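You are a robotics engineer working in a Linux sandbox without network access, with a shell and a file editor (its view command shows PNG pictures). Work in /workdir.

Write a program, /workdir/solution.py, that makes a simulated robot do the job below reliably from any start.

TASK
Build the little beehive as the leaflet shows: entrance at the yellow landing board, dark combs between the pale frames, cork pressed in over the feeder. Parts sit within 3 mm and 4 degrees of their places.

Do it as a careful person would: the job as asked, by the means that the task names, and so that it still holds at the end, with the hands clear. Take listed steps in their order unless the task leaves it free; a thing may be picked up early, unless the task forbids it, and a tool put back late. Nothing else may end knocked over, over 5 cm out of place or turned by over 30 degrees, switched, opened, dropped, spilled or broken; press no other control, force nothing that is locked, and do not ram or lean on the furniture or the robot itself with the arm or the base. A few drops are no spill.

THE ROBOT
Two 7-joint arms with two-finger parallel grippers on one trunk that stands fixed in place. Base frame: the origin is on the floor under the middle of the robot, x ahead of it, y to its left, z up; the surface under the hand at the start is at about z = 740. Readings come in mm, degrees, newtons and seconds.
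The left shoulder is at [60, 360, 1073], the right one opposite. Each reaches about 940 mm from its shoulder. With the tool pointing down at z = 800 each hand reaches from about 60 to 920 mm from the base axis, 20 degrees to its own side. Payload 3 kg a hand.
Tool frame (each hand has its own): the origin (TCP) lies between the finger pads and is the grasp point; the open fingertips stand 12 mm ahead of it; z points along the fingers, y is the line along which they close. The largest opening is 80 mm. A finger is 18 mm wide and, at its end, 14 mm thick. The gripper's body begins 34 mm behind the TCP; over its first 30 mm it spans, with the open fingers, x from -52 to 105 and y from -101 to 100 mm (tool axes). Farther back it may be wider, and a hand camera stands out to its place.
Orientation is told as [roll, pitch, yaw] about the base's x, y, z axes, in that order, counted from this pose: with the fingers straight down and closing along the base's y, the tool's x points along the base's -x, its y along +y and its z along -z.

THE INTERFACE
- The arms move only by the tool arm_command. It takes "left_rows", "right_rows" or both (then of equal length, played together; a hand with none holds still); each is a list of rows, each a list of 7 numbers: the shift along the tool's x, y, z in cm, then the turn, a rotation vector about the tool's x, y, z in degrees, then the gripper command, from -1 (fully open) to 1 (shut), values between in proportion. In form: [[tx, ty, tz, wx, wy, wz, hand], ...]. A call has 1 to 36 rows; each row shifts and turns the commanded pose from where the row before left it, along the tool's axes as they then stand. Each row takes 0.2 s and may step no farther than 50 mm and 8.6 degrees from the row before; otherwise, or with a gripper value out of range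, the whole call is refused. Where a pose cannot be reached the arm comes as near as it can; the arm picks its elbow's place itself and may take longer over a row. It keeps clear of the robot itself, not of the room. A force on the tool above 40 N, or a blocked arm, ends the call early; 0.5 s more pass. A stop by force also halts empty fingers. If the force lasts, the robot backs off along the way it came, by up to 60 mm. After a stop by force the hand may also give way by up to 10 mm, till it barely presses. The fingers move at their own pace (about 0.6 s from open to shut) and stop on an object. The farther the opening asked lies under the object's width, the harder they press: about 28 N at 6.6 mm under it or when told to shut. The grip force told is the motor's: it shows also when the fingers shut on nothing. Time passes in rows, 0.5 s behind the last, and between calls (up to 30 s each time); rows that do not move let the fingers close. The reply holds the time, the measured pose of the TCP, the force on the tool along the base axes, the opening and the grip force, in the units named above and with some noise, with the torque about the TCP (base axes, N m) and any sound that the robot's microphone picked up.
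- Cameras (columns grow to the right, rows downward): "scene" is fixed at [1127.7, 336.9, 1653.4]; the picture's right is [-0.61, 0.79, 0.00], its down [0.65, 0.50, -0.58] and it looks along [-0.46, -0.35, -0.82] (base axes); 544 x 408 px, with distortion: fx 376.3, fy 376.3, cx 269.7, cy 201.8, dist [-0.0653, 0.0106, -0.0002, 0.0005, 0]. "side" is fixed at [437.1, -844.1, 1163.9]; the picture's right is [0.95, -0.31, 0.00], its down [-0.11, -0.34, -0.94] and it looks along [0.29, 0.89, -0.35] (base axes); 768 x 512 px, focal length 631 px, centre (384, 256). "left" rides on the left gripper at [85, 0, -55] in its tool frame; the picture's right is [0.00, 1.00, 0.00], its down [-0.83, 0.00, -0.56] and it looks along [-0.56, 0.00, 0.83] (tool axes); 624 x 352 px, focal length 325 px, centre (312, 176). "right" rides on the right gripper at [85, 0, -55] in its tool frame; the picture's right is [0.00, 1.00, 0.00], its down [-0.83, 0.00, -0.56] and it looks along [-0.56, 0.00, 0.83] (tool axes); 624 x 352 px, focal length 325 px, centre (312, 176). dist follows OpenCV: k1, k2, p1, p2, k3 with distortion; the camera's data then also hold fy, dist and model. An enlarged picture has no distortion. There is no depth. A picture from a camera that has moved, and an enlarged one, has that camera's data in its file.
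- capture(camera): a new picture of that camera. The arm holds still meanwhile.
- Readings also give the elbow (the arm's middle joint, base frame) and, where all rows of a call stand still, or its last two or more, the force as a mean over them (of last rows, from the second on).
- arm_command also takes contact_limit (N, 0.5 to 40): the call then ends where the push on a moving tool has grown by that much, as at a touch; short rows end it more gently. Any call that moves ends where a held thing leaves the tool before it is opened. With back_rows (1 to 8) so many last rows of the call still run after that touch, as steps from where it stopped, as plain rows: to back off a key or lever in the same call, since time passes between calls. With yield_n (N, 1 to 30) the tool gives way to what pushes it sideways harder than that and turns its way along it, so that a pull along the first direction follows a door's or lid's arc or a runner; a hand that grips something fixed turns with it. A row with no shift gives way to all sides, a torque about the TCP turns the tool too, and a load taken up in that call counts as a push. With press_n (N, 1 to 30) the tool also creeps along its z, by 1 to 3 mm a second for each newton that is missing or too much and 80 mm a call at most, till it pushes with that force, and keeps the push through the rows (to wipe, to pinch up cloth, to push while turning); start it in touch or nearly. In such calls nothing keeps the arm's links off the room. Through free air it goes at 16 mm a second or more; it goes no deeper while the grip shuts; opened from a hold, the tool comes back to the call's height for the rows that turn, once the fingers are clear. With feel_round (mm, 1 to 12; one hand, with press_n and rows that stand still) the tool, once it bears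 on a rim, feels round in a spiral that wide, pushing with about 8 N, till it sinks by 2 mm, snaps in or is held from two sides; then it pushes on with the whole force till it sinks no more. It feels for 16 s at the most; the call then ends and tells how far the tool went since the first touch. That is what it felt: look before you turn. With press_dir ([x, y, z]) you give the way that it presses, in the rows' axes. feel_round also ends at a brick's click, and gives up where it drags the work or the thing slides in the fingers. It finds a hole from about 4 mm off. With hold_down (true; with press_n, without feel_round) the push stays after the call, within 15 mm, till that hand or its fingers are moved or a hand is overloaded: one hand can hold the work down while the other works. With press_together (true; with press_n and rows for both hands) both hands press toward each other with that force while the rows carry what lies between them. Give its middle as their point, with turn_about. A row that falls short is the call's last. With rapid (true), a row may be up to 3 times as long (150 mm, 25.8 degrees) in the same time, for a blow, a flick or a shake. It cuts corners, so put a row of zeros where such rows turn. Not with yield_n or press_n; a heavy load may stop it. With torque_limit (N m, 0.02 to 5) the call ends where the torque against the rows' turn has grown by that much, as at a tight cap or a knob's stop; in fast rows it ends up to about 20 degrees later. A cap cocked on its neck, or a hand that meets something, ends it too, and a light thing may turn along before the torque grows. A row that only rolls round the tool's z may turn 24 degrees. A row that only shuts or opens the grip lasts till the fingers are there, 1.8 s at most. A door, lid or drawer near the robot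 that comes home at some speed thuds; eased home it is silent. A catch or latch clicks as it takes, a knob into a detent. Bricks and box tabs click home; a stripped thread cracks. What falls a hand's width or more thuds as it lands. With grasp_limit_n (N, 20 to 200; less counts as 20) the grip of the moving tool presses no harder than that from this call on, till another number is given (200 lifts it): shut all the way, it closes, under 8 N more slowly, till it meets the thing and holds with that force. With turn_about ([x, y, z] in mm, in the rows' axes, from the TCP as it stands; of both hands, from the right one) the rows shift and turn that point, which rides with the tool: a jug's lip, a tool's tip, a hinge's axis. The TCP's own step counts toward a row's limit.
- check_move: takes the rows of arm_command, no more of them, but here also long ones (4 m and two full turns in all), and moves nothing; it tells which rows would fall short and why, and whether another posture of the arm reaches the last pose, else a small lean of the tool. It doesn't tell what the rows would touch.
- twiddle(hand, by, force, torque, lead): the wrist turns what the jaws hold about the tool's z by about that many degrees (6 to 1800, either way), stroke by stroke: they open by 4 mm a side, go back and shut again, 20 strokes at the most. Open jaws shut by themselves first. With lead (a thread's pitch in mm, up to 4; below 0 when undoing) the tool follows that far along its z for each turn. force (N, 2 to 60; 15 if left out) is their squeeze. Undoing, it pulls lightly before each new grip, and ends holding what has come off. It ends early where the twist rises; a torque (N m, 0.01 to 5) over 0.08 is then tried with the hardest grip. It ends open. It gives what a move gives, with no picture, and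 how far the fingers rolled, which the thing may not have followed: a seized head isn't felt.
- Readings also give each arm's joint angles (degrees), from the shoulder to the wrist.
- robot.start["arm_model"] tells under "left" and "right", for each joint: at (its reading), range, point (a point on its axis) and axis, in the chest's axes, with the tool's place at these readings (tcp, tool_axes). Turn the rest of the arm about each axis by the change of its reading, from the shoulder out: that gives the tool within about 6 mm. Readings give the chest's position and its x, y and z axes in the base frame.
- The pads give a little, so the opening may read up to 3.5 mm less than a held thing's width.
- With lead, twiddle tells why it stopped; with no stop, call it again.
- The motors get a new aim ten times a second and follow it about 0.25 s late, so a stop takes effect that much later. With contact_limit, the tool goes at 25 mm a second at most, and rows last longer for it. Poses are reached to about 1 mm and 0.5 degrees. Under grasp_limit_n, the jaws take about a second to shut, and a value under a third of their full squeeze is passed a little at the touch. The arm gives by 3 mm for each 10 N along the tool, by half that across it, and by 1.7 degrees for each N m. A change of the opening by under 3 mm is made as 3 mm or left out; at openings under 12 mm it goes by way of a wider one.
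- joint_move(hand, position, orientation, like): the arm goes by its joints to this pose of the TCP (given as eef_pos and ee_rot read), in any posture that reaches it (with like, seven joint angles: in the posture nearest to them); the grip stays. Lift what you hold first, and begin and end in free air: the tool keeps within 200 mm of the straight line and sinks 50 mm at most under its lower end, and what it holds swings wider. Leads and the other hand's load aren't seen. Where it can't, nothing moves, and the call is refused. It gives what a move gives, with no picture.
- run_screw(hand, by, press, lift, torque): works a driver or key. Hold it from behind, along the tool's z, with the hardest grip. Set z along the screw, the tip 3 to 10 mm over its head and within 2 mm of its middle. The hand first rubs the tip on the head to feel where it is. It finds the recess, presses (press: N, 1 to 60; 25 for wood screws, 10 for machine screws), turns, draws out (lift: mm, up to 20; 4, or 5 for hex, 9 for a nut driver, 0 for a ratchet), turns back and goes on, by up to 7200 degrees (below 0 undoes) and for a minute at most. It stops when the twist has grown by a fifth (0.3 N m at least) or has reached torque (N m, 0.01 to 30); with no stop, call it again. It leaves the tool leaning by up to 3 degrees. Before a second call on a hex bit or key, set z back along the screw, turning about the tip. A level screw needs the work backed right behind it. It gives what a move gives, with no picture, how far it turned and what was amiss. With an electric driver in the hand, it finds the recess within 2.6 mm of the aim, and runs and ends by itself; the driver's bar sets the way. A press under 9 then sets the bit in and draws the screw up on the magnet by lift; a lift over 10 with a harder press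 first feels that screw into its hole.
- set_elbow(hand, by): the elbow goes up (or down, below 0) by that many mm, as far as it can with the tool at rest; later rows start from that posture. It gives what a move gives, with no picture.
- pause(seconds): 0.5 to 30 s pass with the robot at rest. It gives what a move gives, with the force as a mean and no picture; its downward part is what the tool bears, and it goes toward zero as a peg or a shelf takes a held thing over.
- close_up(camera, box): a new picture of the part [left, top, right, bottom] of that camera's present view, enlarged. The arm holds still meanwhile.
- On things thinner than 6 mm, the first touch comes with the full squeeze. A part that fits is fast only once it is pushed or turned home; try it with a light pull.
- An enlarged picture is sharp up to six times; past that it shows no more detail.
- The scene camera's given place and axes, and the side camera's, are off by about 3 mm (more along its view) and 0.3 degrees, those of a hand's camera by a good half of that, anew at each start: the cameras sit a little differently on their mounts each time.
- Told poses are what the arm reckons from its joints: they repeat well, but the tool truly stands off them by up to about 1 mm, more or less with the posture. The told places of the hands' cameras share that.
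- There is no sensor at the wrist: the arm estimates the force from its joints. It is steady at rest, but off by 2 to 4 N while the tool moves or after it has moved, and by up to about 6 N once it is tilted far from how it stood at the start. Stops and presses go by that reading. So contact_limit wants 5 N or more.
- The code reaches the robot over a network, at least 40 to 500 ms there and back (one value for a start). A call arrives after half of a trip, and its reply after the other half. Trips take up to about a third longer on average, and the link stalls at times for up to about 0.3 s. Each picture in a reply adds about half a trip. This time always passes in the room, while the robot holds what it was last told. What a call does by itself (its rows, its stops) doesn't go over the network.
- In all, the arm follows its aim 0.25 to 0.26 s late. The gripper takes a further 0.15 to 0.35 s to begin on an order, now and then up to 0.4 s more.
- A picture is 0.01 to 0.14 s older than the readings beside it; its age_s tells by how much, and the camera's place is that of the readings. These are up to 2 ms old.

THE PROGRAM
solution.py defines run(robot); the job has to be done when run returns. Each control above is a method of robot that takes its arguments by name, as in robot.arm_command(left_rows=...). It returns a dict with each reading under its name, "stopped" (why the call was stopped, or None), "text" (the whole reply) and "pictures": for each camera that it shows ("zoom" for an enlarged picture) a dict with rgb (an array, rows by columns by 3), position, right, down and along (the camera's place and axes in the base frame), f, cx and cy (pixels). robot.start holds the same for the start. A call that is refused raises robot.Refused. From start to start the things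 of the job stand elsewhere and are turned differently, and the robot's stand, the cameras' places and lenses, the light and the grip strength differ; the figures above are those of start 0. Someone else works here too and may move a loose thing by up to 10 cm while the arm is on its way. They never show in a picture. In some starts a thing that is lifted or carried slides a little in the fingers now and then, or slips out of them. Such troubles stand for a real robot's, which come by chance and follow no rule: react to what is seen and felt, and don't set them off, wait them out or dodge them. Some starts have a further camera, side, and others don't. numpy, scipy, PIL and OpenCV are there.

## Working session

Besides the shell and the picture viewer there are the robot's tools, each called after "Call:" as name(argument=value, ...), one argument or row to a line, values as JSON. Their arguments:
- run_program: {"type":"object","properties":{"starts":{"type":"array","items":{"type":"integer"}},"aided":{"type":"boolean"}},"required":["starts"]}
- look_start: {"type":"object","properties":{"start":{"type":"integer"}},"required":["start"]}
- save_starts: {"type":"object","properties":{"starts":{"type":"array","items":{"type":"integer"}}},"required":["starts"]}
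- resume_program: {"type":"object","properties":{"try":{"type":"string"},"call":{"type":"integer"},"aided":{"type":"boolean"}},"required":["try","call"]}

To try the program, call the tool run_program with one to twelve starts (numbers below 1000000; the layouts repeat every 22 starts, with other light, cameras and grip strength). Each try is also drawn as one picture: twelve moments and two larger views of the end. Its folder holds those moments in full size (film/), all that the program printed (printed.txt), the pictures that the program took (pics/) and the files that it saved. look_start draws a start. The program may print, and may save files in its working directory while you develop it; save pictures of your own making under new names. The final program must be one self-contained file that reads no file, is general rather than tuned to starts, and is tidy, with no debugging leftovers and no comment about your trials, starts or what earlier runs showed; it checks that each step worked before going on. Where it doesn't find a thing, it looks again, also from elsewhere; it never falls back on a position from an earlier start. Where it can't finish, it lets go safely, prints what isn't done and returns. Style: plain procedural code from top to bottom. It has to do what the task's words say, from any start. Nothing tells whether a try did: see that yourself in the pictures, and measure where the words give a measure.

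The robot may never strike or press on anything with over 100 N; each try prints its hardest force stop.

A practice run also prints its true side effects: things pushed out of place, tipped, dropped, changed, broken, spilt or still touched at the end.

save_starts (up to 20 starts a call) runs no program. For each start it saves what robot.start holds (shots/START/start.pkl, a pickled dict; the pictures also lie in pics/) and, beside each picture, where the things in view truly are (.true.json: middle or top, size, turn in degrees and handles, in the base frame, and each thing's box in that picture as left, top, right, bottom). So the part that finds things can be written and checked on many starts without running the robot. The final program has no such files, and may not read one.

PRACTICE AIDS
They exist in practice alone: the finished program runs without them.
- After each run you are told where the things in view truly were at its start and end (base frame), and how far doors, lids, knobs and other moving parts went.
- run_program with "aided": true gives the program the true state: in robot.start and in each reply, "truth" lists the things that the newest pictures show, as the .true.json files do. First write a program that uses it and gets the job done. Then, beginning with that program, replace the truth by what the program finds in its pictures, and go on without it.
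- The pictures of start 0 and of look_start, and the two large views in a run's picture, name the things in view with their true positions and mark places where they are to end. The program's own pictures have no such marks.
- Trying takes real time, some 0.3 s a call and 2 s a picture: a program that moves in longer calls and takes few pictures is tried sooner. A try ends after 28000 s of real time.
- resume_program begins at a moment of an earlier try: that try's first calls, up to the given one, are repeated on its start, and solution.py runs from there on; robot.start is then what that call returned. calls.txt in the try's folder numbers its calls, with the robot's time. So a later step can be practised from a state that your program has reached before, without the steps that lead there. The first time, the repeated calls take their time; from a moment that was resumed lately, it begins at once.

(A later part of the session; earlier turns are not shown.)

```bash
cd /workdir && cat src/1_* src/2_* src/6_*
```

```text
"""Builds the little beehive: walls, frames, inner cover, cork and roof, in the leaflet's order.

Parts are found by matching their edges and colours in the hand cameras' pictures. The hive
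floor is first drawn near enough for an upright hand to reach all of it.
Lengths are in mm and angles in degrees; poses are 4 x 4 matrices in the base frame.
"""
import cv2
import numpy as np
from numpy.linalg import inv, norm
from scipy.spatial.transform import Rotation

TABLE = 740.0
TABLE_X, TABLE_Y = (530.0, 1280.0), (-700.0, 700.0)


# ---------------------------------------------------------------- poses

def pose(place=(0, 0, 0), roll=0.0, pitch=0.0, yaw=0.0):
    T = np.eye(4)
    T[:3, :3] = Rotation.from_euler("xyz", [roll, pitch, yaw], degrees=True).as_matrix()
    T[:3, 3] = place
    return T


def shift(x=0.0, y=0.0, z=0.0):
    return pose((x, y, z))


def shifts(steps):
    return twist(np.concatenate([steps, np.zeros_like(steps)], -1))


def turns(rotations):
    return twist(np.concatenate([np.zeros_like(rotations), rotations], -1))


def twist(step):
    """The pose(s) given by a shift and a rotation vector."""
    step = np.asarray(step, float)
    T = np.tile(np.eye(4), step.shape[:-1] + (1, 1))
    T[..., :3, :3] = Rotation.from_rotvec(step[..., 3:].reshape(-1, 3), degrees=True).as_matrix().reshape(*T.shape[:-2], 3, 3)
    T[..., :3, 3] = step[..., :3]
    return T


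def untwist(T):
    return np.r_[T[:3, 3], Rotation.from_matrix(T[:3, :3]).as_rotvec(degrees=True)]


def apart(A, B):
    """The distance and the angle between two poses."""
    step = untwist(inv(A) @ B)
    return norm(step[:3]), norm(step[3:])


def apply(T, points):
    return np.asarray(points, float) @ np.swapaxes(T[..., :3, :3], -1, -2) + (
        T[..., None, :3, 3] if T.ndim > 2 else T[:3, 3])


def heading(T):
    """How far a pose is turned about the vertical."""
    return np.degrees(np.arctan2(T[..., 1, 0] - T[..., 0, 1], T[..., 0, 0] + T[..., 1, 1]))


def angle_of(cosine):
    return np.degrees(np.arccos(np.clip(cosine, -1, 1)))


def wrap(angle, middle=0.0):
    return (angle - middle + 180) % 360 - 180 + middle


def grid(*axes):
    return np.stack(np.meshgrid(*axes, indexing="ij"), -1).reshape(-1, len(axes)).astype(float)


# ---------------------------------------------------------------- the parts' shapes

WOOD = (125, 105, 82)       # the table's red, green and blue; the parts' colours are given for the same light
BLUE, YELLOW, GREEN, ORANGE = (114, 154, 170), (210, 174, 66), (94, 118, 93), (183, 132, 77)
PALE, WHITE, TAN, CORK = (225, 195, 141), (244, 241, 230), (168, 148, 107), (191, 149, 96)
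BROWN, LEMON, SHADED_BLUE, BEECH = (123, 82, 57), (238, 210, 97), (83, 114, 128), (185, 140, 85)
WAX, HONEY, GREY, STRAW = (190, 160, 68), (128, 82, 44), (70, 70, 67), (211, 178, 87)
LIGHTS = np.array([(1.08, 1.08, 1.1), (0.83, 0.81, 0.79), (0.64, 0.6, 0.57), (0.47, 0.43, 0.39)])     # from bright to shaded


def prism(outline, low, high, axis=2):
    """An outline drawn out along an axis: its edges (top, bottom, sides) and bounding planes."""
    rings = np.zeros((2, len(outline), 3))
    rings[:, :, [k for k in range(3) if k != axis]] = outline
    rings[:, :, axis] = [[low], [high]]
    after = np.roll(rings, -1, axis=1)
    way = np.eye(3)[axis]
    normals = np.cross(after[0] - rings[0], way)
    normals /= norm(normals, axis=1, keepdims=True)
    normals *= np.sign(((rings[0] - rings[0].mean(0)) * normals).sum(1))[:, None]
    planes = np.r_[np.c_[normals, (normals * rings[0]).sum(1)], [[*way, high], [*-way, -low]]]
    return {"top": np.stack([rings[1], after[1]], 1), "bottom": np.stack([rings[0], after[0]], 1),
            "sides": np.stack([rings[0], rings[1]], 1), "planes": planes}


def box(x, y, z):
    return prism([(x[0], y[0]), (x[1], y[0]), (x[1], y[1]), (x[0], y[1])], min(z), max(z))


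def both(half):
    return -half, half


def ring(radius, x=0.0, sides=20):
    angles = np.arange(sides) * 2 * np.pi / sides
    return np.c_[x + radius * np.cos(angles), radius * np.sin(angles)]


def all_edges(pieces):
    return [piece[kind] for piece in pieces for kind in ("top", "bottom", "sides")]


def spots(colour, xs, ys, zs):
    return [(point, colour) for point in grid(xs, ys, zs)]


def painted(colour, *solids):
    return [{**solid, "colour": colour} for solid in solids]


def shape(edges, solids, coloured):
    """Points along the edges with their directions, the convex solids, and spots of known colour that show from above."""
    points, ways = [], []
    for a, b in np.concatenate(edges):
        count = max(1, round(0.8 * norm(b - a) ** 0.72))
        points += [a + (b - a) * (k + 0.5) / count for k in range(count)]
        ways += [(b - a) / norm(b - a)] * count
    corners = [solid["sides"].reshape(-1, 3) for solid in solids]
    return {"points": np.array(points), "ways": np.array(ways), "corners": corners,
            "solids": [solid["planes"] for solid in solids], "paints": np.array([solid["colour"] for solid in solids]),
            "bounds": np.array([np.concatenate(corners).min(0), np.concatenate(corners).max(0)]),
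            "spots": np.array([spot for spot, _ in coloured]), "colours": np.array([colour for _, colour in coloured])}


def floor_shape():
    """Origin under the middle of the box, x away from the landing board."""
    solids = painted(ORANGE, box(both(107), both(77), (9.5, 19))) + painted(YELLOW, box((-145, -107), both(45), (10.5, 18.5)))
    edges = all_edges(solids)
    post = np.array([(0, 0), (24, 0), (24, 5.9), (18, 5.9), (18, 16.1), (24, 16.1),
                     (24, 24), (16.1, 24), (16.1, 18), (5.9, 18), (5.9, 24), (0, 24)])
    cores = np.array([[(0, 18), (0, 18)], [(0, 24), (0, 5.9)], [(0, 5.9), (0, 24)], [(16.1, 24), (16.1, 24)]])
    for sx, sy in grid((-1, 1), (-1, 1)):
        outline = prism(((107, 77) - post) * (sx, sy), 19, 125)
        edges += [outline["top"], outline["sides"]]
        solids += painted(ORANGE, *(box(sx * (107 - x), sy * (77 - y), (0, 125)) for x, y in cores))
    return shape(edges, solids, spots(YELLOW, [-126], [0, -32, 32], [18.5])
                 + spots(ORANGE, [-98, 98], [-68, 68], [125]) + spots(ORANGE, [-70, 0, 70], [-50, 50], [19]))


def long_wall_shape():
    """Origin in the middle of the top edge, as for all walls and frames; the rail is on the +y side."""
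    solids = painted(BLUE, box(both(88.5), both(4.5), (-105, 0))) + painted(TAN, box(both(81.6), (4.5, 11.5), (-31, -19)))
    for k in range(6):
        a, b = max(-81.6, (k - 3) * 32 + 8.7), min(81.6, (k - 2) * 32 - 8.7)
        solids += painted(TAN, prism([(a, -19), (b, -19), (b, -12), (b - 3, -9), (a + 3, -9), (a, -12)], 4.5, 11.5, 1))
    return shape(all_edges(solids), solids, spots(BLUE, [0, -82, -55, -28, 28, 55, 82], [0], [0])
                 + spots(TAN, [-48, -16, 16, 48], [8.5], [-9]) + spots(SHADED_BLUE, [-64, -22, 22, 64], [-4.5], [-22]))


def entrance_wall_shape():
    outline = [(-58.5, 0), (58.5, 0), (58.5, -105), (22, -105), (22, -96), (-22, -96), (-22, -105), (-58.5, -105)]
    legs = [box((22 * s, 58.5 * s), both(4.5), (-105, -96)) for s in (-1, 1)]
    solids = painted(YELLOW, box(both(58.5), both(4.5), (-96, 0)), *legs)
    return shape(all_edges([prism(outline, -4.5, 4.5, 1)]), solids, spots(YELLOW, [0, -53, -35, -18, 18, 35, 53], [0], [0]))


def vent_wall_shape():
    wall = painted(BLUE, box(both(58.5), both(4.5), (-105, 0)))
    grille = [prism([(-x, -46 - z), (x, -46 - z), (x, z - 46), (-x, z - 46)], -4.55, 4.55, 1) for x, z in ((30, 18), (27, 15))]
    return shape(all_edges(wall) + [piece[face] for piece in grille for face in ("top", "bottom")],
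                 wall + painted(GREY, grille[0]), spots(BLUE, [0, -53, -35, -18, 18, 35, 53], [0], [0]))


def frame_shape(label, filling, half_depth):
    bars = painted(PALE, box(both(60.5), both(8), (-10, 0)), box((44, 50), both(7.8), (-89, -10)),
                   box((-50, -44), both(7.8), (-89, -10)), box(both(44), both(7.8), (-89, -83)))
    mark = painted(label, box(both(20), both(6), (-1, 0.05)))
    return shape(all_edges(bars) + [mark[0]["top"]], bars + mark + painted(filling, box(both(44), both(half_depth), (-83, -10))),
                 spots(label, [0, -14, -7, 7, 14], [0], [0]) + spots(PALE, [-54, -40, -27, 27, 40, 54], [0], [0]))


def feeder_shape():
    solids = painted(WHITE, box((20, 60.5), both(8), (-10, 0)), box((-60.5, -20), both(8), (-10, 0)),
                     box(both(49.5), both(12), (-89, -10)),
                     box(both(24), (8, 11.6), (-10, 0)), box(both(24), (-11.6, -8), (-10, 0)))
    return shape(all_edges(solids), solids, spots(WHITE, [40, 54, 27, -27, -40, -54], [0], [0]))


def cover_shape():
    """Origin under the middle, x toward the hole."""
    plate, plug, hole = box(both(107), both(77), (6, 12)), box(both(82), both(60), (0, 6)), prism(ring(9.5, 64), -0.05, 12.05)
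    neck, knob, crown = prism(ring(9), 12, 21), prism(ring(13), 21, 32), prism(ring(11), 32, 34)
    return shape(all_edges([plate]) + [knob["top"], knob["bottom"], hole["top"]],
                 painted(PALE, plate, plug) + painted(BROWN, neck, knob, crown) + painted(GREY, hole),
                 spots(BROWN, [0], [0], [34]) + spots(PALE, [-98, -35, 35, 98], [-68, 68], [12])
                 + spots(PALE, [-64], [0, -4, 4], [12]))


def cork_shape():
    head, shaft = prism(ring(15), 12.3, 24), prism(ring(9), 0, 12.3)
    return shape([head["top"], head["bottom"], shaft["bottom"]], painted(CORK, head, shaft),
                 spots(CORK, [0, -8, 8], [0, -8, 8], [25]))


def roof_shape():
    """Origin under the middle, level with the skirt's lower edge, x along the ridge."""
    solids = painted(ORANGE, box(both(123.5), both(8), (63, 81)),
                     prism([(-86.2, 0), (86.2, 0), (86.2, 35.5), (0, 61), (-86.2, 35.5)], -116.4, 116.4, 0))
    solids += painted(GREEN, *(prism([(0, 64.8), (s * 95, 36.9), (s * 95, 33), (0, 61)], -124, 124, 0) for s in (-1, 1)))
    return shape(all_edges(solids), solids,
                 spots(ORANGE, [0, -112, 112], [0], [81]) + spots(GREEN, [-112, 0, 112], [-84, 84], [40]))


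def stand_shape(width, length):
    solids = painted(BEECH, box(both(width / 2), both(length / 2), (0, 27)))
    return shape(all_edges(solids), solids, [])


def table_shape():
    """In the base frame."""
    solids = (painted(STRAW, box(TABLE_X, TABLE_Y, (TABLE - 30, TABLE - 0.1)))
              + painted(WOOD, box(np.add(TABLE_X, (35, -35)), np.add(TABLE_Y, (35, -35)), (TABLE - 1, TABLE))))
    return shape(all_edges(solids), solids, [])


SHAPES = {"floor": floor_shape(), "long wall": long_wall_shape(), "entrance wall": entrance_wall_shape(),
          "vent wall": vent_wall_shape(), "feeder": feeder_shape(), "comb": frame_shape(BROWN, HONEY, 6),
          "pale frame": frame_shape(LEMON, WAX, 2), "cover": cover_shape(), "cork": cork_shape(),
          "roof": roof_shape(), "wall stand": stand_shape(110, 200), "frame stand": stand_shape(80, 244), "table": table_shape()}
STANDS = ["wall stand", "frame stand"]

# How high over the table each part's origin is while the part waits (walls and frames in their stands).
WAITING = {"floor": 0, "cover": 0, "cork": 0, "roof": 0, "long wall": 115, "entrance wall": 115,
           "vent wall": 115, "feeder": 99, "comb": 99, "pale frame": 99}


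def kind(name):
    return name.rstrip("12 ")


def shape_of(name):
    return SHAPES[kind(name)]


def hidden(points, eye, solids):
    """Which of the points lie in or behind one of the solids, seen from the eye."""
    covered = np.zeros(len(points), bool)
    for planes in solids:
        out_point = points @ planes[:, :3].T - planes[:, 3] + 0.15
        out_eye = planes[:, :3] @ eye - planes[:, 3] + 0.15
        cut = out_point / np.where(out_point == out_eye, 1e-9, out_point - out_eye)
        enter = np.where(out_point > 0, np.where(out_eye > 0, 2, cut), 0).max(1)
        leave = np.where((out_point <= 0) & (out_eye > 0), cut, 1).min(1)
        covered |= enter < leave
    return covered


def first_hits(starts, ways, solids):
    """For rays: how far each goes till it meets one of the solids, which that is, and its normal there."""
    lengths, which, normals = np.full(len(ways), np.inf), np.zeros(len(ways), int), np.zeros((len(ways), 3))
    for k, planes in enumerate(solids):
        closing = -ways @ planes[:, :3].T
        cuts = (starts @ planes[:, :3].T - planes[:, 3]) / np.where(closing == 0, 1e-9, closing)
        entries = np.where(closing >= 0, cuts, -np.inf)
        enter, leave = entries.max(1), np.where(closing < 0, cuts, np.inf).min(1)
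        hit = (0 < enter) & (enter < np.minimum(leave, lengths))
        lengths[hit], which[hit], normals[hit] = enter[hit], k, planes[entries[hit].argmax(1), :3]
    return lengths, which, normals


def skin_of(model, dice, count=240):
    """Evenly spread points of a part's surface, their normals, and the solids that they lie on."""
    aims, ways = dice.uniform(*model["bounds"], (9000, 3)), Rotation.random(9000, dice).apply((1, 0, 0))
    lengths, which, normals = first_hits(aims - 400 * ways, ways, model["solids"])
    hit = lengths < np.inf
    points = aims[hit] + (lengths[hit, None] - 400) * ways[hit]
    traits = np.c_[points, 0.1 * np.ptp(model["bounds"], axis=0).max() * normals[hit]]
    chosen, distances = [], np.full(len(points), np.inf)
    for _ in range(count):
        chosen.append(distances.argmax())
        distances = np.minimum(distances, norm(traits - traits[chosen[-1]], axis=1))
    return points[chosen], normals[hit][chosen], which[hit][chosen]


def hand_solids(opening):
    """Fingers, gripper and wrist, in the tool's axes."""
    half = opening / 2 + 0.5
    fingers = [box(both(x), (s * half, s * (half + y)), z) for s in (-1, 1)
               for x, y, z in ((10, 14.5, (-9, 13)), (12, 28, (-36, -9)))]
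    return [solid["planes"] for solid in fingers + [box(both(32), both(103), (-115, -34)), box(both(48), both(48), (-340, -115))]]


CAMERA_SOLIDS = [box((68, 106), both(18), (-88, -50))["planes"], box((30, 80), both(8), (-112, -66))["planes"]]


# ---------------------------------------------------------------- taking a part

# Where the tool holds each kind of part (y, z in the part's axes), and how wide the part is there.
HOLDS = {"long wall": (3.5, -20, 16), "entrance wall": (0, -18, 9), "vent wall": (0, -18, 9), "feeder": (0, 3, 23),
         "comb": (0, 3, 16), "pale frame": (0, 3, 16), "cover": (0, 25.5, 26), "cork": (0, 26, 30), "roof": (0, 78, 16)}
ROUND = ("cover", "cork")
PLAY = 16       # how much wider than the part the fingers open to go round it


def grasps(name):
    """The ways to hold a part: tool poses in its axes."""
    y, z, _ = HOLDS[kind(name)]
    ways = grid([0, -18, 18] if name == "cork" else [0], np.arange(0, 360, {"cork": 15, "cover": 90}.get(name, 180)))
    return np.array([pose((0, y, z), pitch=pitch, yaw=yaw) @ DOWN for pitch, yaw in ways])


def choose_grasp(side, name, goals):
    """The grasp that leaves the hand room and suits the wrist best, both here and at one of the goals."""
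    options = []
    for grasp in grasps(name):
        T = places[name] @ grasp
        room = gap(apply(T, hand_points(HOLDS[kind(name)][2] + PLAY)), [name]).min()
        for goal in goals:
            ends = abs(wrist_turn(side, T)), abs(wrist_turn(side, goal @ grasp))
            options.append((max(ends) + 0.2 * min(ends) + 3 * lean(T) + 30 * max(0, 6 - room), room, grasp))
    _, room, grasp = min(options, key=lambda option: option[0])
    trace("grasp", name, room, grasp)
    if room < -1:
        astray.add(name)
        raise Setback(f"there is no room for the hand at the {name}")
    return grasp


def close_on(robot, side, name, grasp, width):
    """Shuts the fingers, which are round the part, and eases it up. A part that lies askew comes straight as it rises."""
    hand, T, opening = hands[side], hands[side]["aim"], hands[side]["opening"]
    face = places[name][:3, :3] @ grasp[:3, 1]
    up = (0, 0, 1) - face[2] * face * (abs(face[2]) < 0.6 and name in WALLS + FRAMES)     # as out of a slot
    if not set_opening(robot, side, 0) or not width - 4 < hand["opening"] < opening - 3:
        mistaken.append((name, places[name]))
        set_opening(robot, side, opening + 2)
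        move(robot, side, T @ shift(z=-40), step=10)
        raise Setback(f"the fingers missed the {name}")
    hand.update({"holds": name, "held": inv(grasp), "taken": inv(grasp), "taken at": T})
    rose = move(robot, side, shift(*28 * up) @ T, step=8, rest=0)
    if rose and hand["opening"] > width + 3:
        rose = move(robot, side, shift(*28 * up + (0, 0, 50)) @ T, step=8, rest=2)
    if not rose or hand["opening"] > width + 4:
        mistaken.append((name, T @ inv(grasp)))
        move(robot, side, T, step=6, contact_limit=6)
        let_go(robot, side)
        astray.add(name)
        raise Setback(f"the {name} did not come up straight")


def take(robot, side, name, goals):
    """Picks a waiting part up, so that it can go to one of the goals."""
    width = HOLDS[kind(name)][2]
    hands[side]["grip"] = 1 - (width + PLAY) / 40
    for _ in range(4):
        grasp = choose_grasp(side, name, goals)
        T = places[name] @ grasp
        travel(robot, side, drawn_in(side, raised(T @ shift(z=T[2, 3] - CLEAR_Z), CLEAR_Z)))
        if not see_again(robot, side, name):
            continue
        above = drawn_in(side, places[name] @ grasp @ shift(z=-50), LONGEST + 2)
        if not (move(robot, side, above) and confirm(name, look(robot, side), known=True)):
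            continue
        level(name)
        T, waited[name] = places[name] @ grasp, places[name]
        if move(robot, side, T @ shift(z=-35), T, step=8, contact_limit=12):
            close_on(robot, side, name, grasp, width)
            return travel(robot, side, drawn_in(side, raised(T, CLEAR_Z)))
        move(robot, side, above)
    astray.add(name)
    raise Setback(f"there is no way to the {name}")


def let_go(robot, side, wider=12):
    hand = hands[side]
    hand["holds"] = None
    set_opening(robot, side, hand["opening"] + wider)
    move(robot, side, hand["aim"] @ shift(z=-30), step=10, rest=0)


def carry(side, T):
    """The tool pose that brings the held part to T."""
    return T @ inv(hands[side]["held"])


def set_aside(robot, side, name, seats=()):
    """Stands a part on a free spot of the table, well in from its near edge."""
    reach = shape_of(name)["bounds"][1]
    inside = grid(np.linspace(-reach[0], reach[0], 15), np.linspace(-reach[1], reach[1], 11), [8])
    options = []
    for x, y, yaw in grid(np.arange(580, 790, 20), np.arange(200, 680, 20) * SIGN[side], [0, 90, 180, 270]):
        T = pose((x, y, TABLE), yaw=yaw)
        points = apply(T, inside)
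        room = min(gap(points, [name]).min(), (points[:, 0] - TABLE_X[0]).min() + 20,
                   (TABLE_Y[1] - abs(points[:, 1])).min() + 40)
        options.append((min(room, 50) - 0.05 * abs(x - 760) - 0.05 * abs(wrap(yaw - heading(places[name]))), T))
    goal = max(options, key=lambda option: option[0])[1]
    if not hands[side]["holds"]:
        take(robot, side, name, [goal])
    travel(robot, side, carry(side, shift(z=25) @ goal))
    move(robot, side, carry(side, shift(z=-1) @ goal), step=3, contact_limit=6)
    let_go(robot, side)
    level(name)
```

```bash
cd /workdir && cat src/4_* src/9_dev.py
```

```text
# ---------------------------------------------------------------- moving

class Setback(Exception):
    """A step did not work out, and may be begun anew."""


class GiveUp(Exception):
    """The job cannot be finished."""


DOWN = np.diag([-1.0, 1.0, -1.0, 1.0])      # the tool with its fingers straight down
CAMERA = pose((85, 0, -55), pitch=-34) @ pose(yaw=90)       # a hand's camera, in the tool's axes
PICTURE, FOCAL = np.array([624, 352]), 325
SIGN = {"left": 1, "right": -1}
OTHER = {"left": "right", "right": "left"}
CLEAR_Z = TABLE + 240                       # at this height the tool, and what it carries, passes over everything
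LONGEST = 716.0                             # the arm from shoulder to wrist, stretched as far as is sound
EASY = np.array([0, 0, 0, 100, 0, 73, -45])         # the middle of each joint's useful range
SPAN = np.array([164, 99, 164, 68, 164, 106, 164])  # and how far that goes to either side


def orientation(T):
    """The roll, pitch and yaw by which the robot knows a tool pose."""
    yaw = direction((T @ DOWN)[:3, 0])
    rest = pose(yaw=-yaw) @ T @ DOWN
    return np.degrees(np.arctan2(-rest[[1, 2], [2, 0]], rest[[1, 0], [1, 0]])).tolist() + [float(yaw)]


def shoulder(side):
    return np.array([60.0, 360.0 * SIGN[side], 1073.0])


def stretch(side, T):
    """How far the wrist is from the shoulder with the tool at T."""
    fingers = T[..., :3, 2]
    way = T[..., :3, 3] - 207 * fingers - shoulder(side)
    along = (way * fingers).sum(-1)
    return np.hypot(along, norm(way - along[..., None] * fingers, axis=-1) - 88)


def drawn_in(side, T, limit=LONGEST - 4):
    """T, drawn toward the shoulder as far as is needed to reach it."""
    way = (shoulder(side) - T[:3, 3]) * (1, 1, 0)
    for back in range(0, 400, 2):
        nearer = shift(*way / norm(way) * back) @ T
        if stretch(side, nearer) <= limit:
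            break
    return nearer


def direction(way):
    return np.degrees(np.arctan2(way[..., 1], way[..., 0]))


def bearing(side, T):
    return direction(T[..., :3, 3] - shoulder(side))


def wrist_turn(side, T):
    """How far the last joint stands from the middle of its range, about, with the tool at T."""
    return wrap(heading(T @ DOWN) - bearing(side, T) + 45 * SIGN[side])


def lean(T):
    return angle_of(-T[..., 2, 2])


def sideways(T):
    return lean(T) > 56


def arm_of(start, side):
    """The arm's joint axes and tool in the base frame, at the given readings."""
    model, chest, tool = start["arm_model"][side], np.eye(4), np.eye(4)
    chest[:3, :3], chest[:3, 3] = np.transpose(start["chest axes"]), start["chest position"]
    tool[:3, :3], tool[:3, 3] = Rotation.from_matrix(np.transpose(model["tool_axes"])).as_matrix(), model["tcp"]
    axes = model["axis"] @ chest[:3, :3].T
    return {"readings": np.array(model["at"]), "points": apply(chest, model["point"]),
            "axes": axes / norm(axes, axis=1, keepdims=True), "tool": chest @ tool}


def arm_at(side, joints):
    """For rows of joint angles: the tool's pose, a point of each joint and its axis."""
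    arm, T, points, axes = hands[side]["arm"], np.tile(np.eye(4), (len(joints), 1, 1)), [], []
    for point, axis, angles in zip(arm["points"], arm["axes"], (joints - arm["readings"]).T):
        points.append(T[:, :3, :3] @ point + T[:, :3, 3])
        axes.append(T[:, :3, :3] @ axis)
        T = T @ shift(*point) @ turns(angles[:, None] * axis) @ shift(*-point)
    return T @ arm["tool"], np.stack(points, 1), np.stack(axes, 1)


def solve(side, poses, joints):
    """Joint angles for tool poses, found from the given ones, and how awkward they are: endlessly if out of range."""
    for ease in 3 * 0.8 ** np.arange(30):
        T, points, axes = arm_at(side, joints)
        spin = Rotation.from_matrix(poses[:, :3, :3] @ np.swapaxes(T[:, :3, :3], 1, 2)).as_rotvec(degrees=True)
        miss = np.c_[(poses - T)[:, :3, 3], 5 * spin]
        slopes = np.concatenate([np.radians(np.cross(axes, T[:, None, :3, 3] - points)), 5 * axes], 2)
        pull = ease * (np.array([1, 2, 4, 1, 1, 1, 0.5]) / 100 + 0.3 * ((joints - EASY) / SPAN) ** 12)
        step = np.linalg.solve(slopes @ np.swapaxes(slopes, 1, 2) + (pull + 0.1 * ease)[:, None] * np.eye(7),
                               slopes @ miss[..., None] - (pull * (joints - EASY))[..., None])[..., 0]
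        joints = wrap(joints + step / np.maximum(1, abs(step).max(1, keepdims=True) / 30), EASY)
    strain = abs(joints - EASY) / SPAN
    ground = relief([hand["holds"] for hand in hands.values()], 50)
    sound = (norm(miss, axis=1) < 1.5) & (strain.max(1) < 0.96) & (height_over(ground, points[:, 4]) > 70)
    return joints, np.where(sound, 120 * (strain ** 8).sum(1) + strain[:, [2, 4]] @ (30, 15), np.inf)


def postures(side, poses):
    """The easiest joint angles for each tool pose, and how awkward they are."""
    seeds = np.array([(0, 10, 0, 110, twisted, 70, -45) for twisted in (0, -120, 120)], float)
    joints, costs = solve(side, poses.repeat(3, 0), np.tile(seeds, (len(poses), 1)))
    best = 3 * np.arange(len(poses)) + costs.reshape(-1, 3).argmin(1)
    return joints[best], costs[best]


def effort(side, poses):
    """How awkward tool poses are for the arm: more so near those that have failed."""
    cost = postures(side, poses)[1] + 0.4 * lean(poses) if len(poses) else np.zeros(0)
    for failed in hands[side]["failed"]:
        angle = angle_of(((poses[:, :3, :3] * failed[:3, :3]).sum((1, 2)) - 1) / 2)
        cost += 150 * np.exp(-(norm(poses[:, :3, 3] - failed[:3, 3], axis=1) / 50) ** 2 - (angle / 35) ** 2)
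    return cost


def note(reply):
    """Takes over the readings of a reply."""
    for side, hand in hands.items():
        if side + "_eef_pos" in reply:
            hand["tool"] = pose(reply[side + "_eef_pos"], *reply[side + "_ee_rot"]) @ DOWN
            hand["opening"] = reply[side + "_gripper_width"]
            hand["force"] = np.array(reply[side + "_contact_force"])
            hand["joints"] = np.array(reply[side + "_joint angles"])
            hand["heard"], hand["stopped"] = reply.get("heard", ""), reply.get("stopped")
            if hand["holds"]:
                places[hand["holds"]] = hand["tool"] @ hand["held"]
    return reply


def check_holds():
    for hand in hands.values():
        if hand["holds"] and hand["opening"] < 4:
            name, hand["holds"] = hand["holds"], None
            astray.add(name)
            raise Setback(f"the {name} slipped out of the fingers")


def rows_along(side, path):
    """The argument that takes a hand through the poses, one a row."""
    steps = [untwist(inv(A) @ B) for A, B in zip([hands[side]["aim"], *path], path)]
    return {side + "_rows": [[*map(float, step[:3] / 10), *map(float, step[3:]), hands[side]["grip"]] for step in steps]}


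def follow(robot, side, path, **options):
    """Runs the tool through the poses. Tells whether it went through without a stop."""
    hand = hands[side]
    for first in range(0, len(path), 36):
        piece = path[first:first + 36]
        reply = note(robot.arm_command(**rows_along(side, piece), **options))
        hand["aim"] = piece[-1]
        distance, angle = apart(hand["aim"], hand["tool"])
        trace("follow", side, reply, len(piece))
        short = reply["stopped"] or angle > 2.5 or (distance > 6 and norm(hand["force"]) < 8)
        if short:
            hand["aim"] = hand["tool"]
        check_holds()
        if short:
            return False
    return True


def line(A, B, step=40.0, turn=7.5):
    """Poses from A to B, at most step and turn apart, with a gentle start and end."""
    distance, angle = apart(A, B)
    count = max(distance / step, angle / turn, 1e-6)
    shares = np.ones(int(np.ceil(count)))
    if count > 1.5 and step > 12:
        shares = np.r_[0.3, 0.7, shares[1:], 0.7, 0.3]
    spin = untwist(inv(A) @ B)[3:]
    return [shift(*(B - A)[:3, 3] * s) @ A @ twist(np.r_[0, 0, 0, spin * s]) for s in np.cumsum(shares) / shares.sum()]


def move(robot, side, *stops, step=40.0, rest=1, **options):
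    """Moves in straight lines through the stops and rests at the last. Tells whether it got there."""
    path = [hands[side]["aim"]]
    for T in stops:
        path += line(path[-1], T, step)
    return follow(robot, side, path[1:] + path[-1:] * rest, **options)


def raised(T, height):
    return shift(z=max(0.0, height - T[2, 3])) @ T


def swing(side, A, B):
    """Poses from A to B that turn the hand the way round that the wrist allows."""
    turn = wrist_turn(side, B) + bearing(side, B) - wrist_turn(side, A) - bearing(side, A)
    unturned = B.copy()
    unturned[:3, :3] = pose(yaw=-turn)[:3, :3] @ B[:3, :3]
    distance, tilt = apart(A, unturned)
    count = int(np.ceil(max(distance / 42, (abs(turn) + tilt) / 8, 1e-6)))
    shares = np.r_[0.3, 0.7, np.ones(count - 1), 0.7, 0.3] if count > 1 else np.ones(1)
    spin, path = untwist(inv(A) @ unturned)[3:], []
    for s in np.cumsum(shares) / shares.sum():
        T = pose(yaw=turn * s) @ A @ twist(np.r_[0, 0, 0, spin * s])
        T[:3, 3] = A[:3, 3] + (B - A)[:3, 3] * s
        path.append(T)
    return path


def high_over(side, T):
    """A pose in free air over T, where the arm may change its posture."""
    if sideways(T):
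        return drawn_in(side, raised(shift(max(0, 620 - T[0, 3])) @ T, CLEAR_Z + 70), LONGEST - 15)
    return drawn_in(side, raised(T, CLEAR_Z + 110), LONGEST - 15)


def rise(robot, side, height=CLEAR_Z, **options):
    start = hands[side]["aim"]
    if sideways(start):
        return move(robot, side, raised(start, TABLE + 150), high_over(side, start), **options)
    return move(robot, side, drawn_in(side, raised(start, height), LONGEST), **options)


def change_posture(robot, side, goal):
    """Takes a hand high over the goal, with the arm in the posture that suits the goal best."""
    hand, T = hands[side], high_over(side, goal)
    joints = solve(side, T[None], postures(side, goal[None])[0])[0][0]
    rise(robot, side, CLEAR_Z + 110, rest=0)
    try:
        reply = note(robot.joint_move(hand=side, position=T[:3, 3].tolist(), orientation=orientation(T), like=joints.tolist()))
        there = not reply["stopped"]
        hand["aim"] = T if there else hand["tool"]
        trace("follow", side, reply, 0)
        check_holds()
    except robot.Refused:
        trace("refused")
        way = arm_at(side, np.linspace(hand["joints"], joints, 3 + int(abs(joints - hand["joints"]).sum() / 8)))[0]
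        there = move(robot, side, *(raised(between, CLEAR_Z + 60) for between in way[1:-1]), T)
    trace("joints", hand["joints"], joints)
    if not there:
        raise Setback(f"the {side} arm did not get into its posture")


def straighten(robot, side):
    """Brings an arm that is twisted, or whose tool leans far, into its usual posture."""
    hand = hands[side]
    if lean(hand["aim"]) > 42 or abs(hand["joints"][4]) > 90:
        y = np.clip(hand["aim"][1, 3] * SIGN[side], 200, 500) * SIGN[side]
        change_posture(robot, side, pose((620, y, CLEAR_Z), yaw=-45 * SIGN[side]) @ DOWN)


def travel(robot, side, goal, height=CLEAR_Z):
    """Goes up, over and down to a goal at which the tool leans little."""
    hand = hands[side]
    straighten(robot, side)
    drifted = abs(hand["joints"][2]) > (45 if hand["joints"][1] > -20 else 30)
    for anew in (drifted and not hand["holds"] and apart(hand["aim"], goal)[0] > 150, True):
        if anew:
            change_posture(robot, side, goal)
        start = hand["aim"]
        if norm((goal - start)[:2, 3]) < 12 and apart(start, goal)[1] < 5:
            path = line(start, goal)
        else:
            up, over = drawn_in(side, raised(start, height), LONGEST), drawn_in(side, raised(goal, height), LONGEST)
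            path = line(start, up) + swing(side, up, over) + line(over, goal)
        there = follow(robot, side, path + [goal])
        if hand["stopped"] or (there and abs(hand["joints"][[0, 2]]).max() < 110):
            break
    if not there:
        raise Setback(f"the {side} arm did not get where it was sent")
    hand["aim"] = hand["aim"] @ twist(0.3 * untwist(inv(hand["aim"]) @ hand["tool"]))


def reach(robot, side, goal, *onward):
    """Goes to a goal at which the tool may lean anyhow, if the arm can also go on from there through the poses given."""
    change_posture(robot, side, goal)
    over = raised(goal, TABLE + 150) if sideways(goal) else drawn_in(side, raised(goal, CLEAR_Z + 30), LONGEST)
    text = robot.check_move(**rows_along(side, [over, goal, *onward]))["text"]
    trace("reach", text)
    if "fall short" in text:
        raise Setback(f"the {side} arm would fall short")
    if not (move(robot, side, over, rest=0) and move(robot, side, goal, step=20)):
        raise Setback(f"the {side} arm did not get where it was sent")


def stand_back(robot, side):
    rest = pose((470, 520 * SIGN[side], 1130)) @ DOWN
    if apart(rest, hands[side]["aim"])[0] > 30:
        travel(robot, side, rest)


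def set_opening(robot, side, width):
    hands[side]["grip"] = float(1 - width / 40)
    return follow(robot, side, [hands[side]["aim"]])


def look(robot, side):
    reply = note(robot.capture(camera=side))
    check_holds()
    return view_of(reply["pictures"][side], side)


def look_closely(robot, side, points):
    """An enlarged picture that holds the points."""
    seen = apply(inv(hands[side]["tool"] @ CAMERA), points)
    at = PICTURE / 2 + FOCAL * seen[:, :2] / np.maximum(seen[:, 2:], 1)
    half = PICTURE / 2 * np.clip(((np.ptp(at, axis=0) + 20) / PICTURE).max(), 0.25, 1)
    centre = np.clip((at.min(0) + at.max(0)) / 2, half, PICTURE - half)
    frame = [int(round(edge)) for edge in (*centre - half, *centre + half)]
    return view_of(note(robot.close_up(camera=side, box=frame))["pictures"]["zoom"], side)


def viewpoint(side, target, distance, yaw, slant=25.0):
    """The tool pose from which the camera has the target in full view, slant degrees from straight down."""
    T = pose(target, pitch=25 - slant, yaw=yaw) @ DOWN
    return drawn_in(side, T @ shift(-85 + 0.42 * distance, 0, 55 - 0.91 * distance), LONGEST - 15)


def gap(points, ignore=()):
    """For each point, how far it is at least from the table's parts."""
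    least = np.full(points.shape[:-1], 1000.0)
    for name, place in places.items():
        if name not in ignore:
            local = apply(inv(place), points.reshape(-1, 3))
            for planes in shape_of(name)["solids"]:
                least = np.minimum(least, (local @ planes[:, :3].T - planes[:, 3]).max(1).reshape(least.shape))
    return least


def hand_points(opening):
    """Points on the fingers, the gripper's body, the camera and the wrist, in the tool's axes."""
    half = opening / 2
    return np.r_[grid([-9, 0, 9], [-half - 14, -half, half, half + 14], [12, 1, -10]), grid(both(11), both(half + 24), [-22]),
                 grid(np.linspace(-36, 36, 6), np.linspace(-104, 104, 15), [-31]),
                 grid(both(36), np.linspace(-104, 104, 9), [-64, -100]),
                 grid(np.linspace(-54, 108, 12), [-26, 0, 26], [-42, -90]), grid([-54, 108], [-19, -13, -6, 6, 13, 19], [-42]),
                 grid(np.linspace(-70, 70, 5), np.linspace(-70, 70, 5), [-140, -190])]


CALLS = [0]
HOOK = [None]
INJECT = {}     # dev only: part -> number of carried rows after which the fingers are opened, to practise recovery
SNAPS = {}


def trace(tag, *args):
    def show(a):
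        if isinstance(a, np.ndarray) and a.shape == (4, 4):
            return str(np.r_[a[:3, 3], Rotation.from_matrix(a[:3, :3]).as_euler("xyz", degrees=True)].round(1))
        if isinstance(a, list) and a and isinstance(a[0], dict):
            return ""
        if isinstance(a, (np.ndarray, list)):
            return str(np.round(a, 2))
        return f"{a:.2f}" if isinstance(a, (float, np.floating)) else str(a)
    import warnings
    warnings.simplefilter("ignore")
    np.set_printoptions(suppress=True, linewidth=200)
    if tag == "follow":
        side, reply, n = args
        h = hands[side]
        sound = [l for l in reply["text"].split("\n") if any(k in l for k in ("sound", "heard", "thud", "click", "microphone"))]
        print(f"  #{CALLS[0]} t{reply['time']} {side[0]} n{n}", show(h["tool"] @ DOWN), "err", untwist(inv(h["aim"]) @ h["tool"]).round(1),
              "F", h["force"], "w", h["opening"], (reply["stopped"] or "")[:80], *sound)
    else:
        print(f"#{CALLS[0]}", tag, *map(show, args))
    if tag == "locate":
        import copy
        SNAPS[("locate", CALLS[0])] = (args[0], args[1], args[2], snapshot())
    if HOOK[0]:
        HOOK[0](tag, args)


def snapshot():
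    import copy
    return copy.deepcopy({"places": places, "hands": hands, "built": built, "astray": astray, "waited": waited})


_recover, _attempt = recover, attempt


def recover(robot, side, name, seats):
    print(f"#{CALLS[0]} RECOVER {name}")
    SNAPS[("recover", CALLS[0])] = (side, name, seats, snapshot())
    return _recover(robot, side, name, seats)


def attempt(robot, step, side, name, seats=()):
    print(f"#{CALLS[0]} STEP {name}")
    SNAPS[("step", CALLS[0])] = (side, name, seats, snapshot())
    return _attempt(robot, step, side, name, seats)


class Counted:
    def __init__(self, robot):
        self.robot, self.log = robot, []

    def raw(self, name, kw):
        try:
            r = getattr(self.robot, name)(**kw)
        except self.robot.Refused as e:
            self.log.append((name, {"refused": str(e), "pictures": {}}))
            CALLS[0] += 1
            raise
        CALLS[0] += 1
        self.log.append((name, {**r, "pictures": {k: {q: v for q, v in p.items() if q != "rgb"} for k, p in r.get("pictures", {}).items()}}))
        return r

    def __getattr__(self, name):
        if name in ("start", "Refused"):
            return getattr(self.robot, name)

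        def call(**kw):
            for side, hand in hands.items():
                rows = kw.get(side + "_rows")
                if name == "arm_command" and rows and hand["holds"] in INJECT:
                    left = INJECT[hand["holds"]]
                    INJECT[hand["holds"]] -= len(rows)
                    if left < len(rows):
                        del INJECT[hand["holds"]]
                        rows = (rows + [[0.0] * 7] * 4)[:min(left + 4, 36)]
                        rows = [r[:6] + [1.0 if k < left else 1 - (hand["opening"] + 24) / 40] for k, r in enumerate(rows)]
                        print(f"#{CALLS[0]} INJECT {hand['holds']}")
                        self.raw(name, {side + "_rows": rows})
                        return {**self.raw(name, {side + "_rows": [[0.0] * 6 + [1.0]]}), "stopped": "injected"}
            return self.raw(name, kw)
        return call


_run = run


def run(robot):
    import pickle
    counted = Counted(robot)
    try:
        _run(counted)
    except Exception:
        import traceback
        print(traceback.format_exc())
    print(" " * 2400)
    if not getattr(robot, "__dict__", {}).get("replay"):
        pickle.dump(({k: v for k, v in robot.start.items() if k != "pictures"}, counted.log), open("replies.pkl", "wb"))
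        pickle.dump(SNAPS, open("snaps.pkl", "wb"))
```

```bash
cd /workdir && cat src/5_*; cat replay.py tile.py again.sh loop.sh mkexp.sh; ls exp; ls runs/073_start111/pics | head -30; ls runs/073_start111/film
```

```text
# ---------------------------------------------------------------- finding the parts

LONG_WALLS = ["long wall 1", "long wall 2"]
WALLS = LONG_WALLS + ["entrance wall", "vent wall"]
FRAMES = ["feeder", "comb 1", "comb 2", "pale frame 1", "pale frame 2"]
PARTS = [*WALLS, *FRAMES, "cover", "cork", "roof"]
SURE = 0.5      # share of matched edges at which a part counts as seen
waited = {}     # part -> where it stood when it was last taken


def doubt_of(name):
    return IN_STAND if WAITING[kind(name)] else ON_TABLE


def middle(name):
    return apply(places[name], shape_of(name)["bounds"].mean(0))


def level(name):
    """Sets a waiting part's noted pose upright, at its waiting height."""
    places[name] = pose((*places[name][:2, 3], TABLE + WAITING[kind(name)]), yaw=heading(places[name]))


def find(name, views, near=None, least=SURE):
    """Searches pictures for a waiting part and notes its place."""
    T, merit = search(name, views, doubt_of(name), near)
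    trace("find", name, T, merit)
    if merit > least:
        places[name] = T
    return merit > least


def survey(robot, side, names):
    """Looks over the hand's side of the table, from one place after another, till it has found the parts."""
    missing = list(names)
    for x, y, yaw in ((690, 190, 0), (720, 50, -20), (700, 350, -80), (700, 100, -100),
                      (700, 480, 0), (820, 250, -40), (640, 200, 60)):
        views = []
        for aside in both(60):
            travel(robot, side, viewpoint(side, (x, (y + aside) * SIGN[side], TABLE + 70), 470, yaw * SIGN[side], 21))
            views.append(look(robot, side))
        missing = [name for name in missing if not find(name, views)]
        if not missing:
            return
    raise GiveUp("not found: " + ", ".join(missing))


def note_stand(stand, names):
    """The stand lies under the row of parts that it holds."""
    centre = np.mean([places[name][:2, 3] for name in names], axis=0)
    places[stand] = pose((*centre, TABLE), yaw=heading(places[names[0]]))


def confirm(name, view, known=False):
    """Fits a waiting part near its noted place. Tells whether it is there: by its edges alone, if it is known by now."""
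    level(name)
    nudges = grid(np.arange(-24, 24.1, 1.5), np.arange(-8, 8.1), [0], [0], [0], np.arange(-4, 4.1))
    T, _ = track(name, places[name], [view], doubt_of(name), places[name] @ twist(nudges))
    T, merit = either_way(name, T, [view], doubt_of(name))
    trace("confirm", name, T, merit, places[name])
    there = merit > SURE or (known and edge_share(name, T, [view]) > 0.8)
    if there:
        places[name] = T
    return there


def look_for(robot, side, name):
    """Looks from several sides for a waiting part that has left its noted place."""
    for yaw in (0, -90, 50):
        travel(robot, side, viewpoint(side, (*middle(name)[:2], TABLE + 60), 420, yaw * SIGN[side], 15))
        if find(name, [look(robot, side)], places[name], 0.65):
            return
    astray.add(name)
    raise Setback(f"the {name} does not stand near its place")


def see_again(robot, side, name):
    """Checks that a waiting part is where it was; if not, finds it anew. Tells whether it was there."""
    view, was = look(robot, side), places[name]
    if confirm(name, view):
        return apart(was, places[name])[0] < 8
    if not find(name, [view], was):
        look_for(robot, side, name)
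    return False


def calibrate(robot, side, name, yaws):
    """Finds how the camera sits on the hand, from views of one part from several sides."""
    for _ in range(3):
        views = []
        for k, yaw in enumerate(yaws):
            travel(robot, side, viewpoint(side, middle(name), (300, 350)[k % 2], yaw * SIGN[side], (22, 36)[k % 2]))
            views.append(look(robot, side))
        if not confirm(name, views[-1]) and not find(name, views, places[name]):
            survey(robot, side, [name])
            continue
        level(name)
        T, = fit_together(views, [(name, places[name], ON_TABLE, places[name])], (10, 8, 6, 4, 3, 2, 2, 1.5),
                          {side: MOUNT_DOUBT})
        shares = [edge_share(name, T, [view]) for view in views]
        trace("calibrate", side, name, T, views[0]["offset"], shares)
        if min(shares) > SURE:
            places[name] = T
            hands[side].update(mount=views[0]["offset"], calibrated=True)
            return
    raise GiveUp(f"there is no steady view of the {name}")


def move_hive(T):
    places["floor"] = T
    for name, seat in built.items():
        places[name] = T @ seat


def in_hive(name):
    return inv(places["floor"]) @ places[name]


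def see_hive(view):
    """Measures where the hive stands. Tells whether it is near its noted place."""
    level("floor")
    nudges = grid(np.arange(-15, 16, 1.0), np.arange(-15, 16, 1.0), [0], [0], [0], np.arange(-6, 7, 1))
    T, share = track("floor", places["floor"], [view], HIVE, places["floor"] @ twist(nudges))
    trace("hive", view["side"], T, share)
    move_hive(T if share > SURE else places["floor"])
    return share > SURE


def find_hive(view):
    """Searches widely for a hive that has been moved. Tells whether it was found."""
    was = places["floor"]
    turned = [best_match("floor", [view], was, was @ twist(grid(*[np.arange(-120, 121, 3)] * 2, [0], [0], [0], [yaw])))
              for yaw in range(-30, 31, 2)]
    move_hive(best_match("floor", [view], was, np.array(turned)))
    found = see_hive(view)
    if not found:
        move_hive(was)
    return found


def off_seat(name, seat):
    """How far the part's farthest corner is from its place. Height counts most, as only a seated part goes right down."""
    corners = grid(*shape_of(name)["bounds"].T) * ((0, 0, 1) if name == "cork" else 1)
    if name in WALLS + FRAMES:
        corners = corners[corners[:, 2] == corners[:, 2].max()]
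    return norm((apply(in_hive(name), corners) - apply(seat, corners)) * (0.6, 0.6, 1), axis=1).max()


def nearer_hand(side, point):
    """The hand that suits a point of the table: the given one, unless the point lies on the other's side."""
    return OTHER[side] if point[1] * SIGN[side] < -60 and hands[OTHER[side]]["calibrated"] else side


def check_neighbours(name, views, target):
    """Looks whether the waiting parts near a fallen one are where they were. Tells whether one has gone astray."""
    was = len(astray)
    for other in [other for other in PARTS if other != name and other not in [*built, *astray]]:
        if norm(middle(other)[:2] - target) < 150:
            T, share = fit(other, places[other], views, doubt_of(other), (5, 4, 3, 2, 1.5))
            if share < 0.55:
                waited[other] = places[other]
                T, share = search_loose(other, views, middle(other)[:2], [T])
                astray.add(other)
            trace("neighbour", other, T, share, other in astray)
            places[other] = T if share > SURE else shift(z=-TABLE) @ places[other]
    return len(astray) > was


def locate(robot, side, name, seats=()):
    """Finds a part wherever and however it lies, first near its noted place. Gives the hand that suits it; the other stands back.

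    What may be the part is looked at again, enlarged and from other sides.
    """
    guesses = [places[name], waited.get(name, places[name]), *(places["floor"] @ seat for seat in seats[:2])]
    bounds = shape_of(name)["bounds"]
    last = np.clip(middle(name)[:2], (600, -600), (900, 600))
    further = sorted(grid([650, 880], [-500, -170, 170, 500]), key=lambda target: norm(target - last))
    looks, best = [(target, None) for target in [last, *further]], (0.4, None)
    while looks:
        target, corners = looks.pop(0)
        side = nearer_hand(side, target)
        stand_back(robot, OTHER[side])
        hands[side]["grip"], views = -1.0, []
        for yaw, slant in ((-130, 28), (-50, 14), (35, 36)) if corners is None else ((50, 20), (-30, 40), (-110, 36)):
            travel(robot, side, viewpoint(side, (*target, TABLE + 40), 400, yaw * SIGN[side], slant))
            views.append(look(robot, side) if corners is None else look_closely(robot, side, corners))
        if corners is None and norm(target - places["floor"][:2, 3]) < 200:
            see_hive(views[1]) or find_hive(views[1])
        T, merit = search_loose(name, views, target, guesses)
        places[name] = T
        if corners is None and check_neighbours(name, views, target):
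            T, merit = search_loose(name, views, target, [T, *guesses])
        trace("locate", name, T, merit, views)
        found, better = apply(T, bounds.mean(0))[:2], merit > best[0] + 0.02
        if merit > best[0]:
            best, guesses = (merit, T), [T, *guesses]
        if merit > (0.78 if corners is None else 0.62) and norm(found - target) < 120:
            break
        if better:
            looks.insert(0, (found, apply(T, grid(*(bounds + [[-25], [25]]).T))))
    if best[0] < (0.72 if name == "cork" else 0.58):
        raise GiveUp(f"the {name} is not to be found")
    places[name] = best[1]
    side = nearer_hand(side, middle(name))
    stand_back(robot, OTHER[side])
    return side


"""replay.py RUN [until] [show=call,call..] [cur]: replays the run's own solution.py (or the current one) on the recorded replies."""
import sys,pickle,glob,cv2,numpy as np,importlib.util,json
run=sys.argv[1]; until=int(sys.argv[2]) if len(sys.argv)>2 else 10**6
show=set(map(int,sys.argv[3].split(','))) if len(sys.argv)>3 else set()
spec=importlib.util.spec_from_file_location('S','solution.py' if 'cur' in sys.argv else f'runs/{run}/solution.py'); S=importlib.util.module_from_spec(spec); spec.loader.exec_module(S)
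from ov import overlay
start,log=pickle.load(open(f'runs/{run}/replies.pkl','rb'))
start['pictures']={f.split('_')[-1][:-4]:{'rgb':cv2.imread(f)[...,::-1]} for f in glob.glob(f'runs/{run}/pics/000_*.png')}
pics=[f for f in sorted(glob.glob(f'runs/{run}/pics/*.png'),key=lambda f:int(f.split('/')[-1].split('_')[0])) if not f.split('/')[-1].startswith('000')]
class End(BaseException): pass
class R:
    class Refused(Exception): pass
    def __init__(s): s.start=start; s.k=0; s.p=0; s.replay=True
    def __getattr__(s,name):
        def call(**kw):
            if s.k>=min(len(log),until): raise End()
            n,r=log[s.k]; s.k+=1
            if n!=name: print('DIVERGED',s.k,n,name); raise End()
            if 'refused' in r: raise s.Refused(r['refused'])
            for p in r.get('pictures',{}).values(): p['rgb']=cv2.imread(pics[s.p])[...,::-1]; s.p+=1
            return r
        return call
VIEWS=[]
vo=S.view_of
def view_of(p,side):
    v=vo(p,side); v['rgb']=p['rgb']; VIEWS.append(v); del VIEWS[:-6]; return v
S.view_of=view_of
def hook(tag,args):
    c=S.CALLS[0]
    if c in show and tag in('measure','confirm','locate'):
        name=args[0]
        if tag=='measure': ims=[overlay(S,v,[(name,S.places[name]),('floor',S.places['floor'])]) for v in VIEWS[-2:]]
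        elif tag=='locate': ims=[overlay(S,v,[(name,args[1])]) for v in args[3]]
        else: ims=[overlay(S,VIEWS[-1],[(name,args[1])])]
        cv2.imwrite(f'v/r{c}.png',np.vstack(ims))
S.HOOK[0]=hook
if __name__=='__main__':
    try: S.run(R())
    except End: pass
import sys,cv2,numpy as np,glob
# tile.py RUN out cols scale id...
run,out,cols,scale=sys.argv[1],sys.argv[2],int(sys.argv[3]),float(sys.argv[4])
ims=[]
for i in sys.argv[5:]:
    f=sorted(glob.glob(f'runs/{run}/pics/{int(i):03d}_*.png'))[0]
    im=cv2.imread(f); im=cv2.resize(im,(int(624*scale),int(352*scale)),interpolation=cv2.INTER_CUBIC)
    cv2.putText(im,f.split('/')[-1][:-4],(5,16),0,0.5,(0,0,255),1); ims.append(im)
while len(ims)%cols: ims.append(np.zeros_like(ims[0]))
cv2.imwrite(f'v/{out}.png',np.vstack([np.hstack(ims[k:k+cols]) for k in range(0,len(ims),cols)]))
#!/bin/sh
# again.sh RUN CALL [all] : goes on from the snapshot at that call
cat > exp/again.py <<F
def _run(robot):
    import pickle
    sn = pickle.load(open("/workdir/runs/$1/snaps.pkl", "rb"))
    snap = [x for (tag, c), x in sn.items() if c == $2][-1][-1]
    for k in ("places", "built", "waited", "hands", "astray"):
        globals()[k].update(snap[k])
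    note(robot.start)
    CALLS[0] = $2
    try:
        for step in steps():
            if step[2] not in built:
                attempt(robot, *step)
                if not "$3":
                    break
        print("DONE")
    except GiveUp as e:
        print("Stopped:", e)
F
sh mkexp.sh again
#!/bin/sh
# loop.sh RUN CALL PART COUNT SEED: from a step snapshot, drops PART again and again and recovers it; saves cases.pkl
cat > exp/loop.py <<F
RUN, CALL, PART, COUNT, SEED = "$1", $2, "$3", $4, $5
F
cat exp/loopbody.py >> exp/loop.py
sh mkexp.sh loop
#!/bin/sh
cat src/[1-9]*.py exp/common.py exp/$1.py > solution.py
again.py
away.py
collect.py
common.py
corner.py
drag.py
drag2.py
drops.py
horiz.py
horiz2.py
knob.py
lay.py
loop.py
loopbody.py
survey.py
turn.py
000_left.json
000_left.png
000_right.json
000_right.png
000_scene.json
000_scene.png
000_side.json
000_side.png
004_right.json
004_right.png
006_right.json
006_right.png
010_left.json
010_left.png
013_left.json
013_left.png
016_left.json
016_left.png
018_left.json
018_left.png
021_left.json
021_left.png
023_left.json
023_left.png
026_left.json
026_left.png
028_left.json
028_left.png
042_left.json
042_left.png
00_0s.png
01_68s.png
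02_119s.png
03_156s.png
04_194s.png
05_323s.png
06_445s.png
07_637s.png
08_870s.png
09_1089s.png
10_1502s.png
11_1678s.png
```

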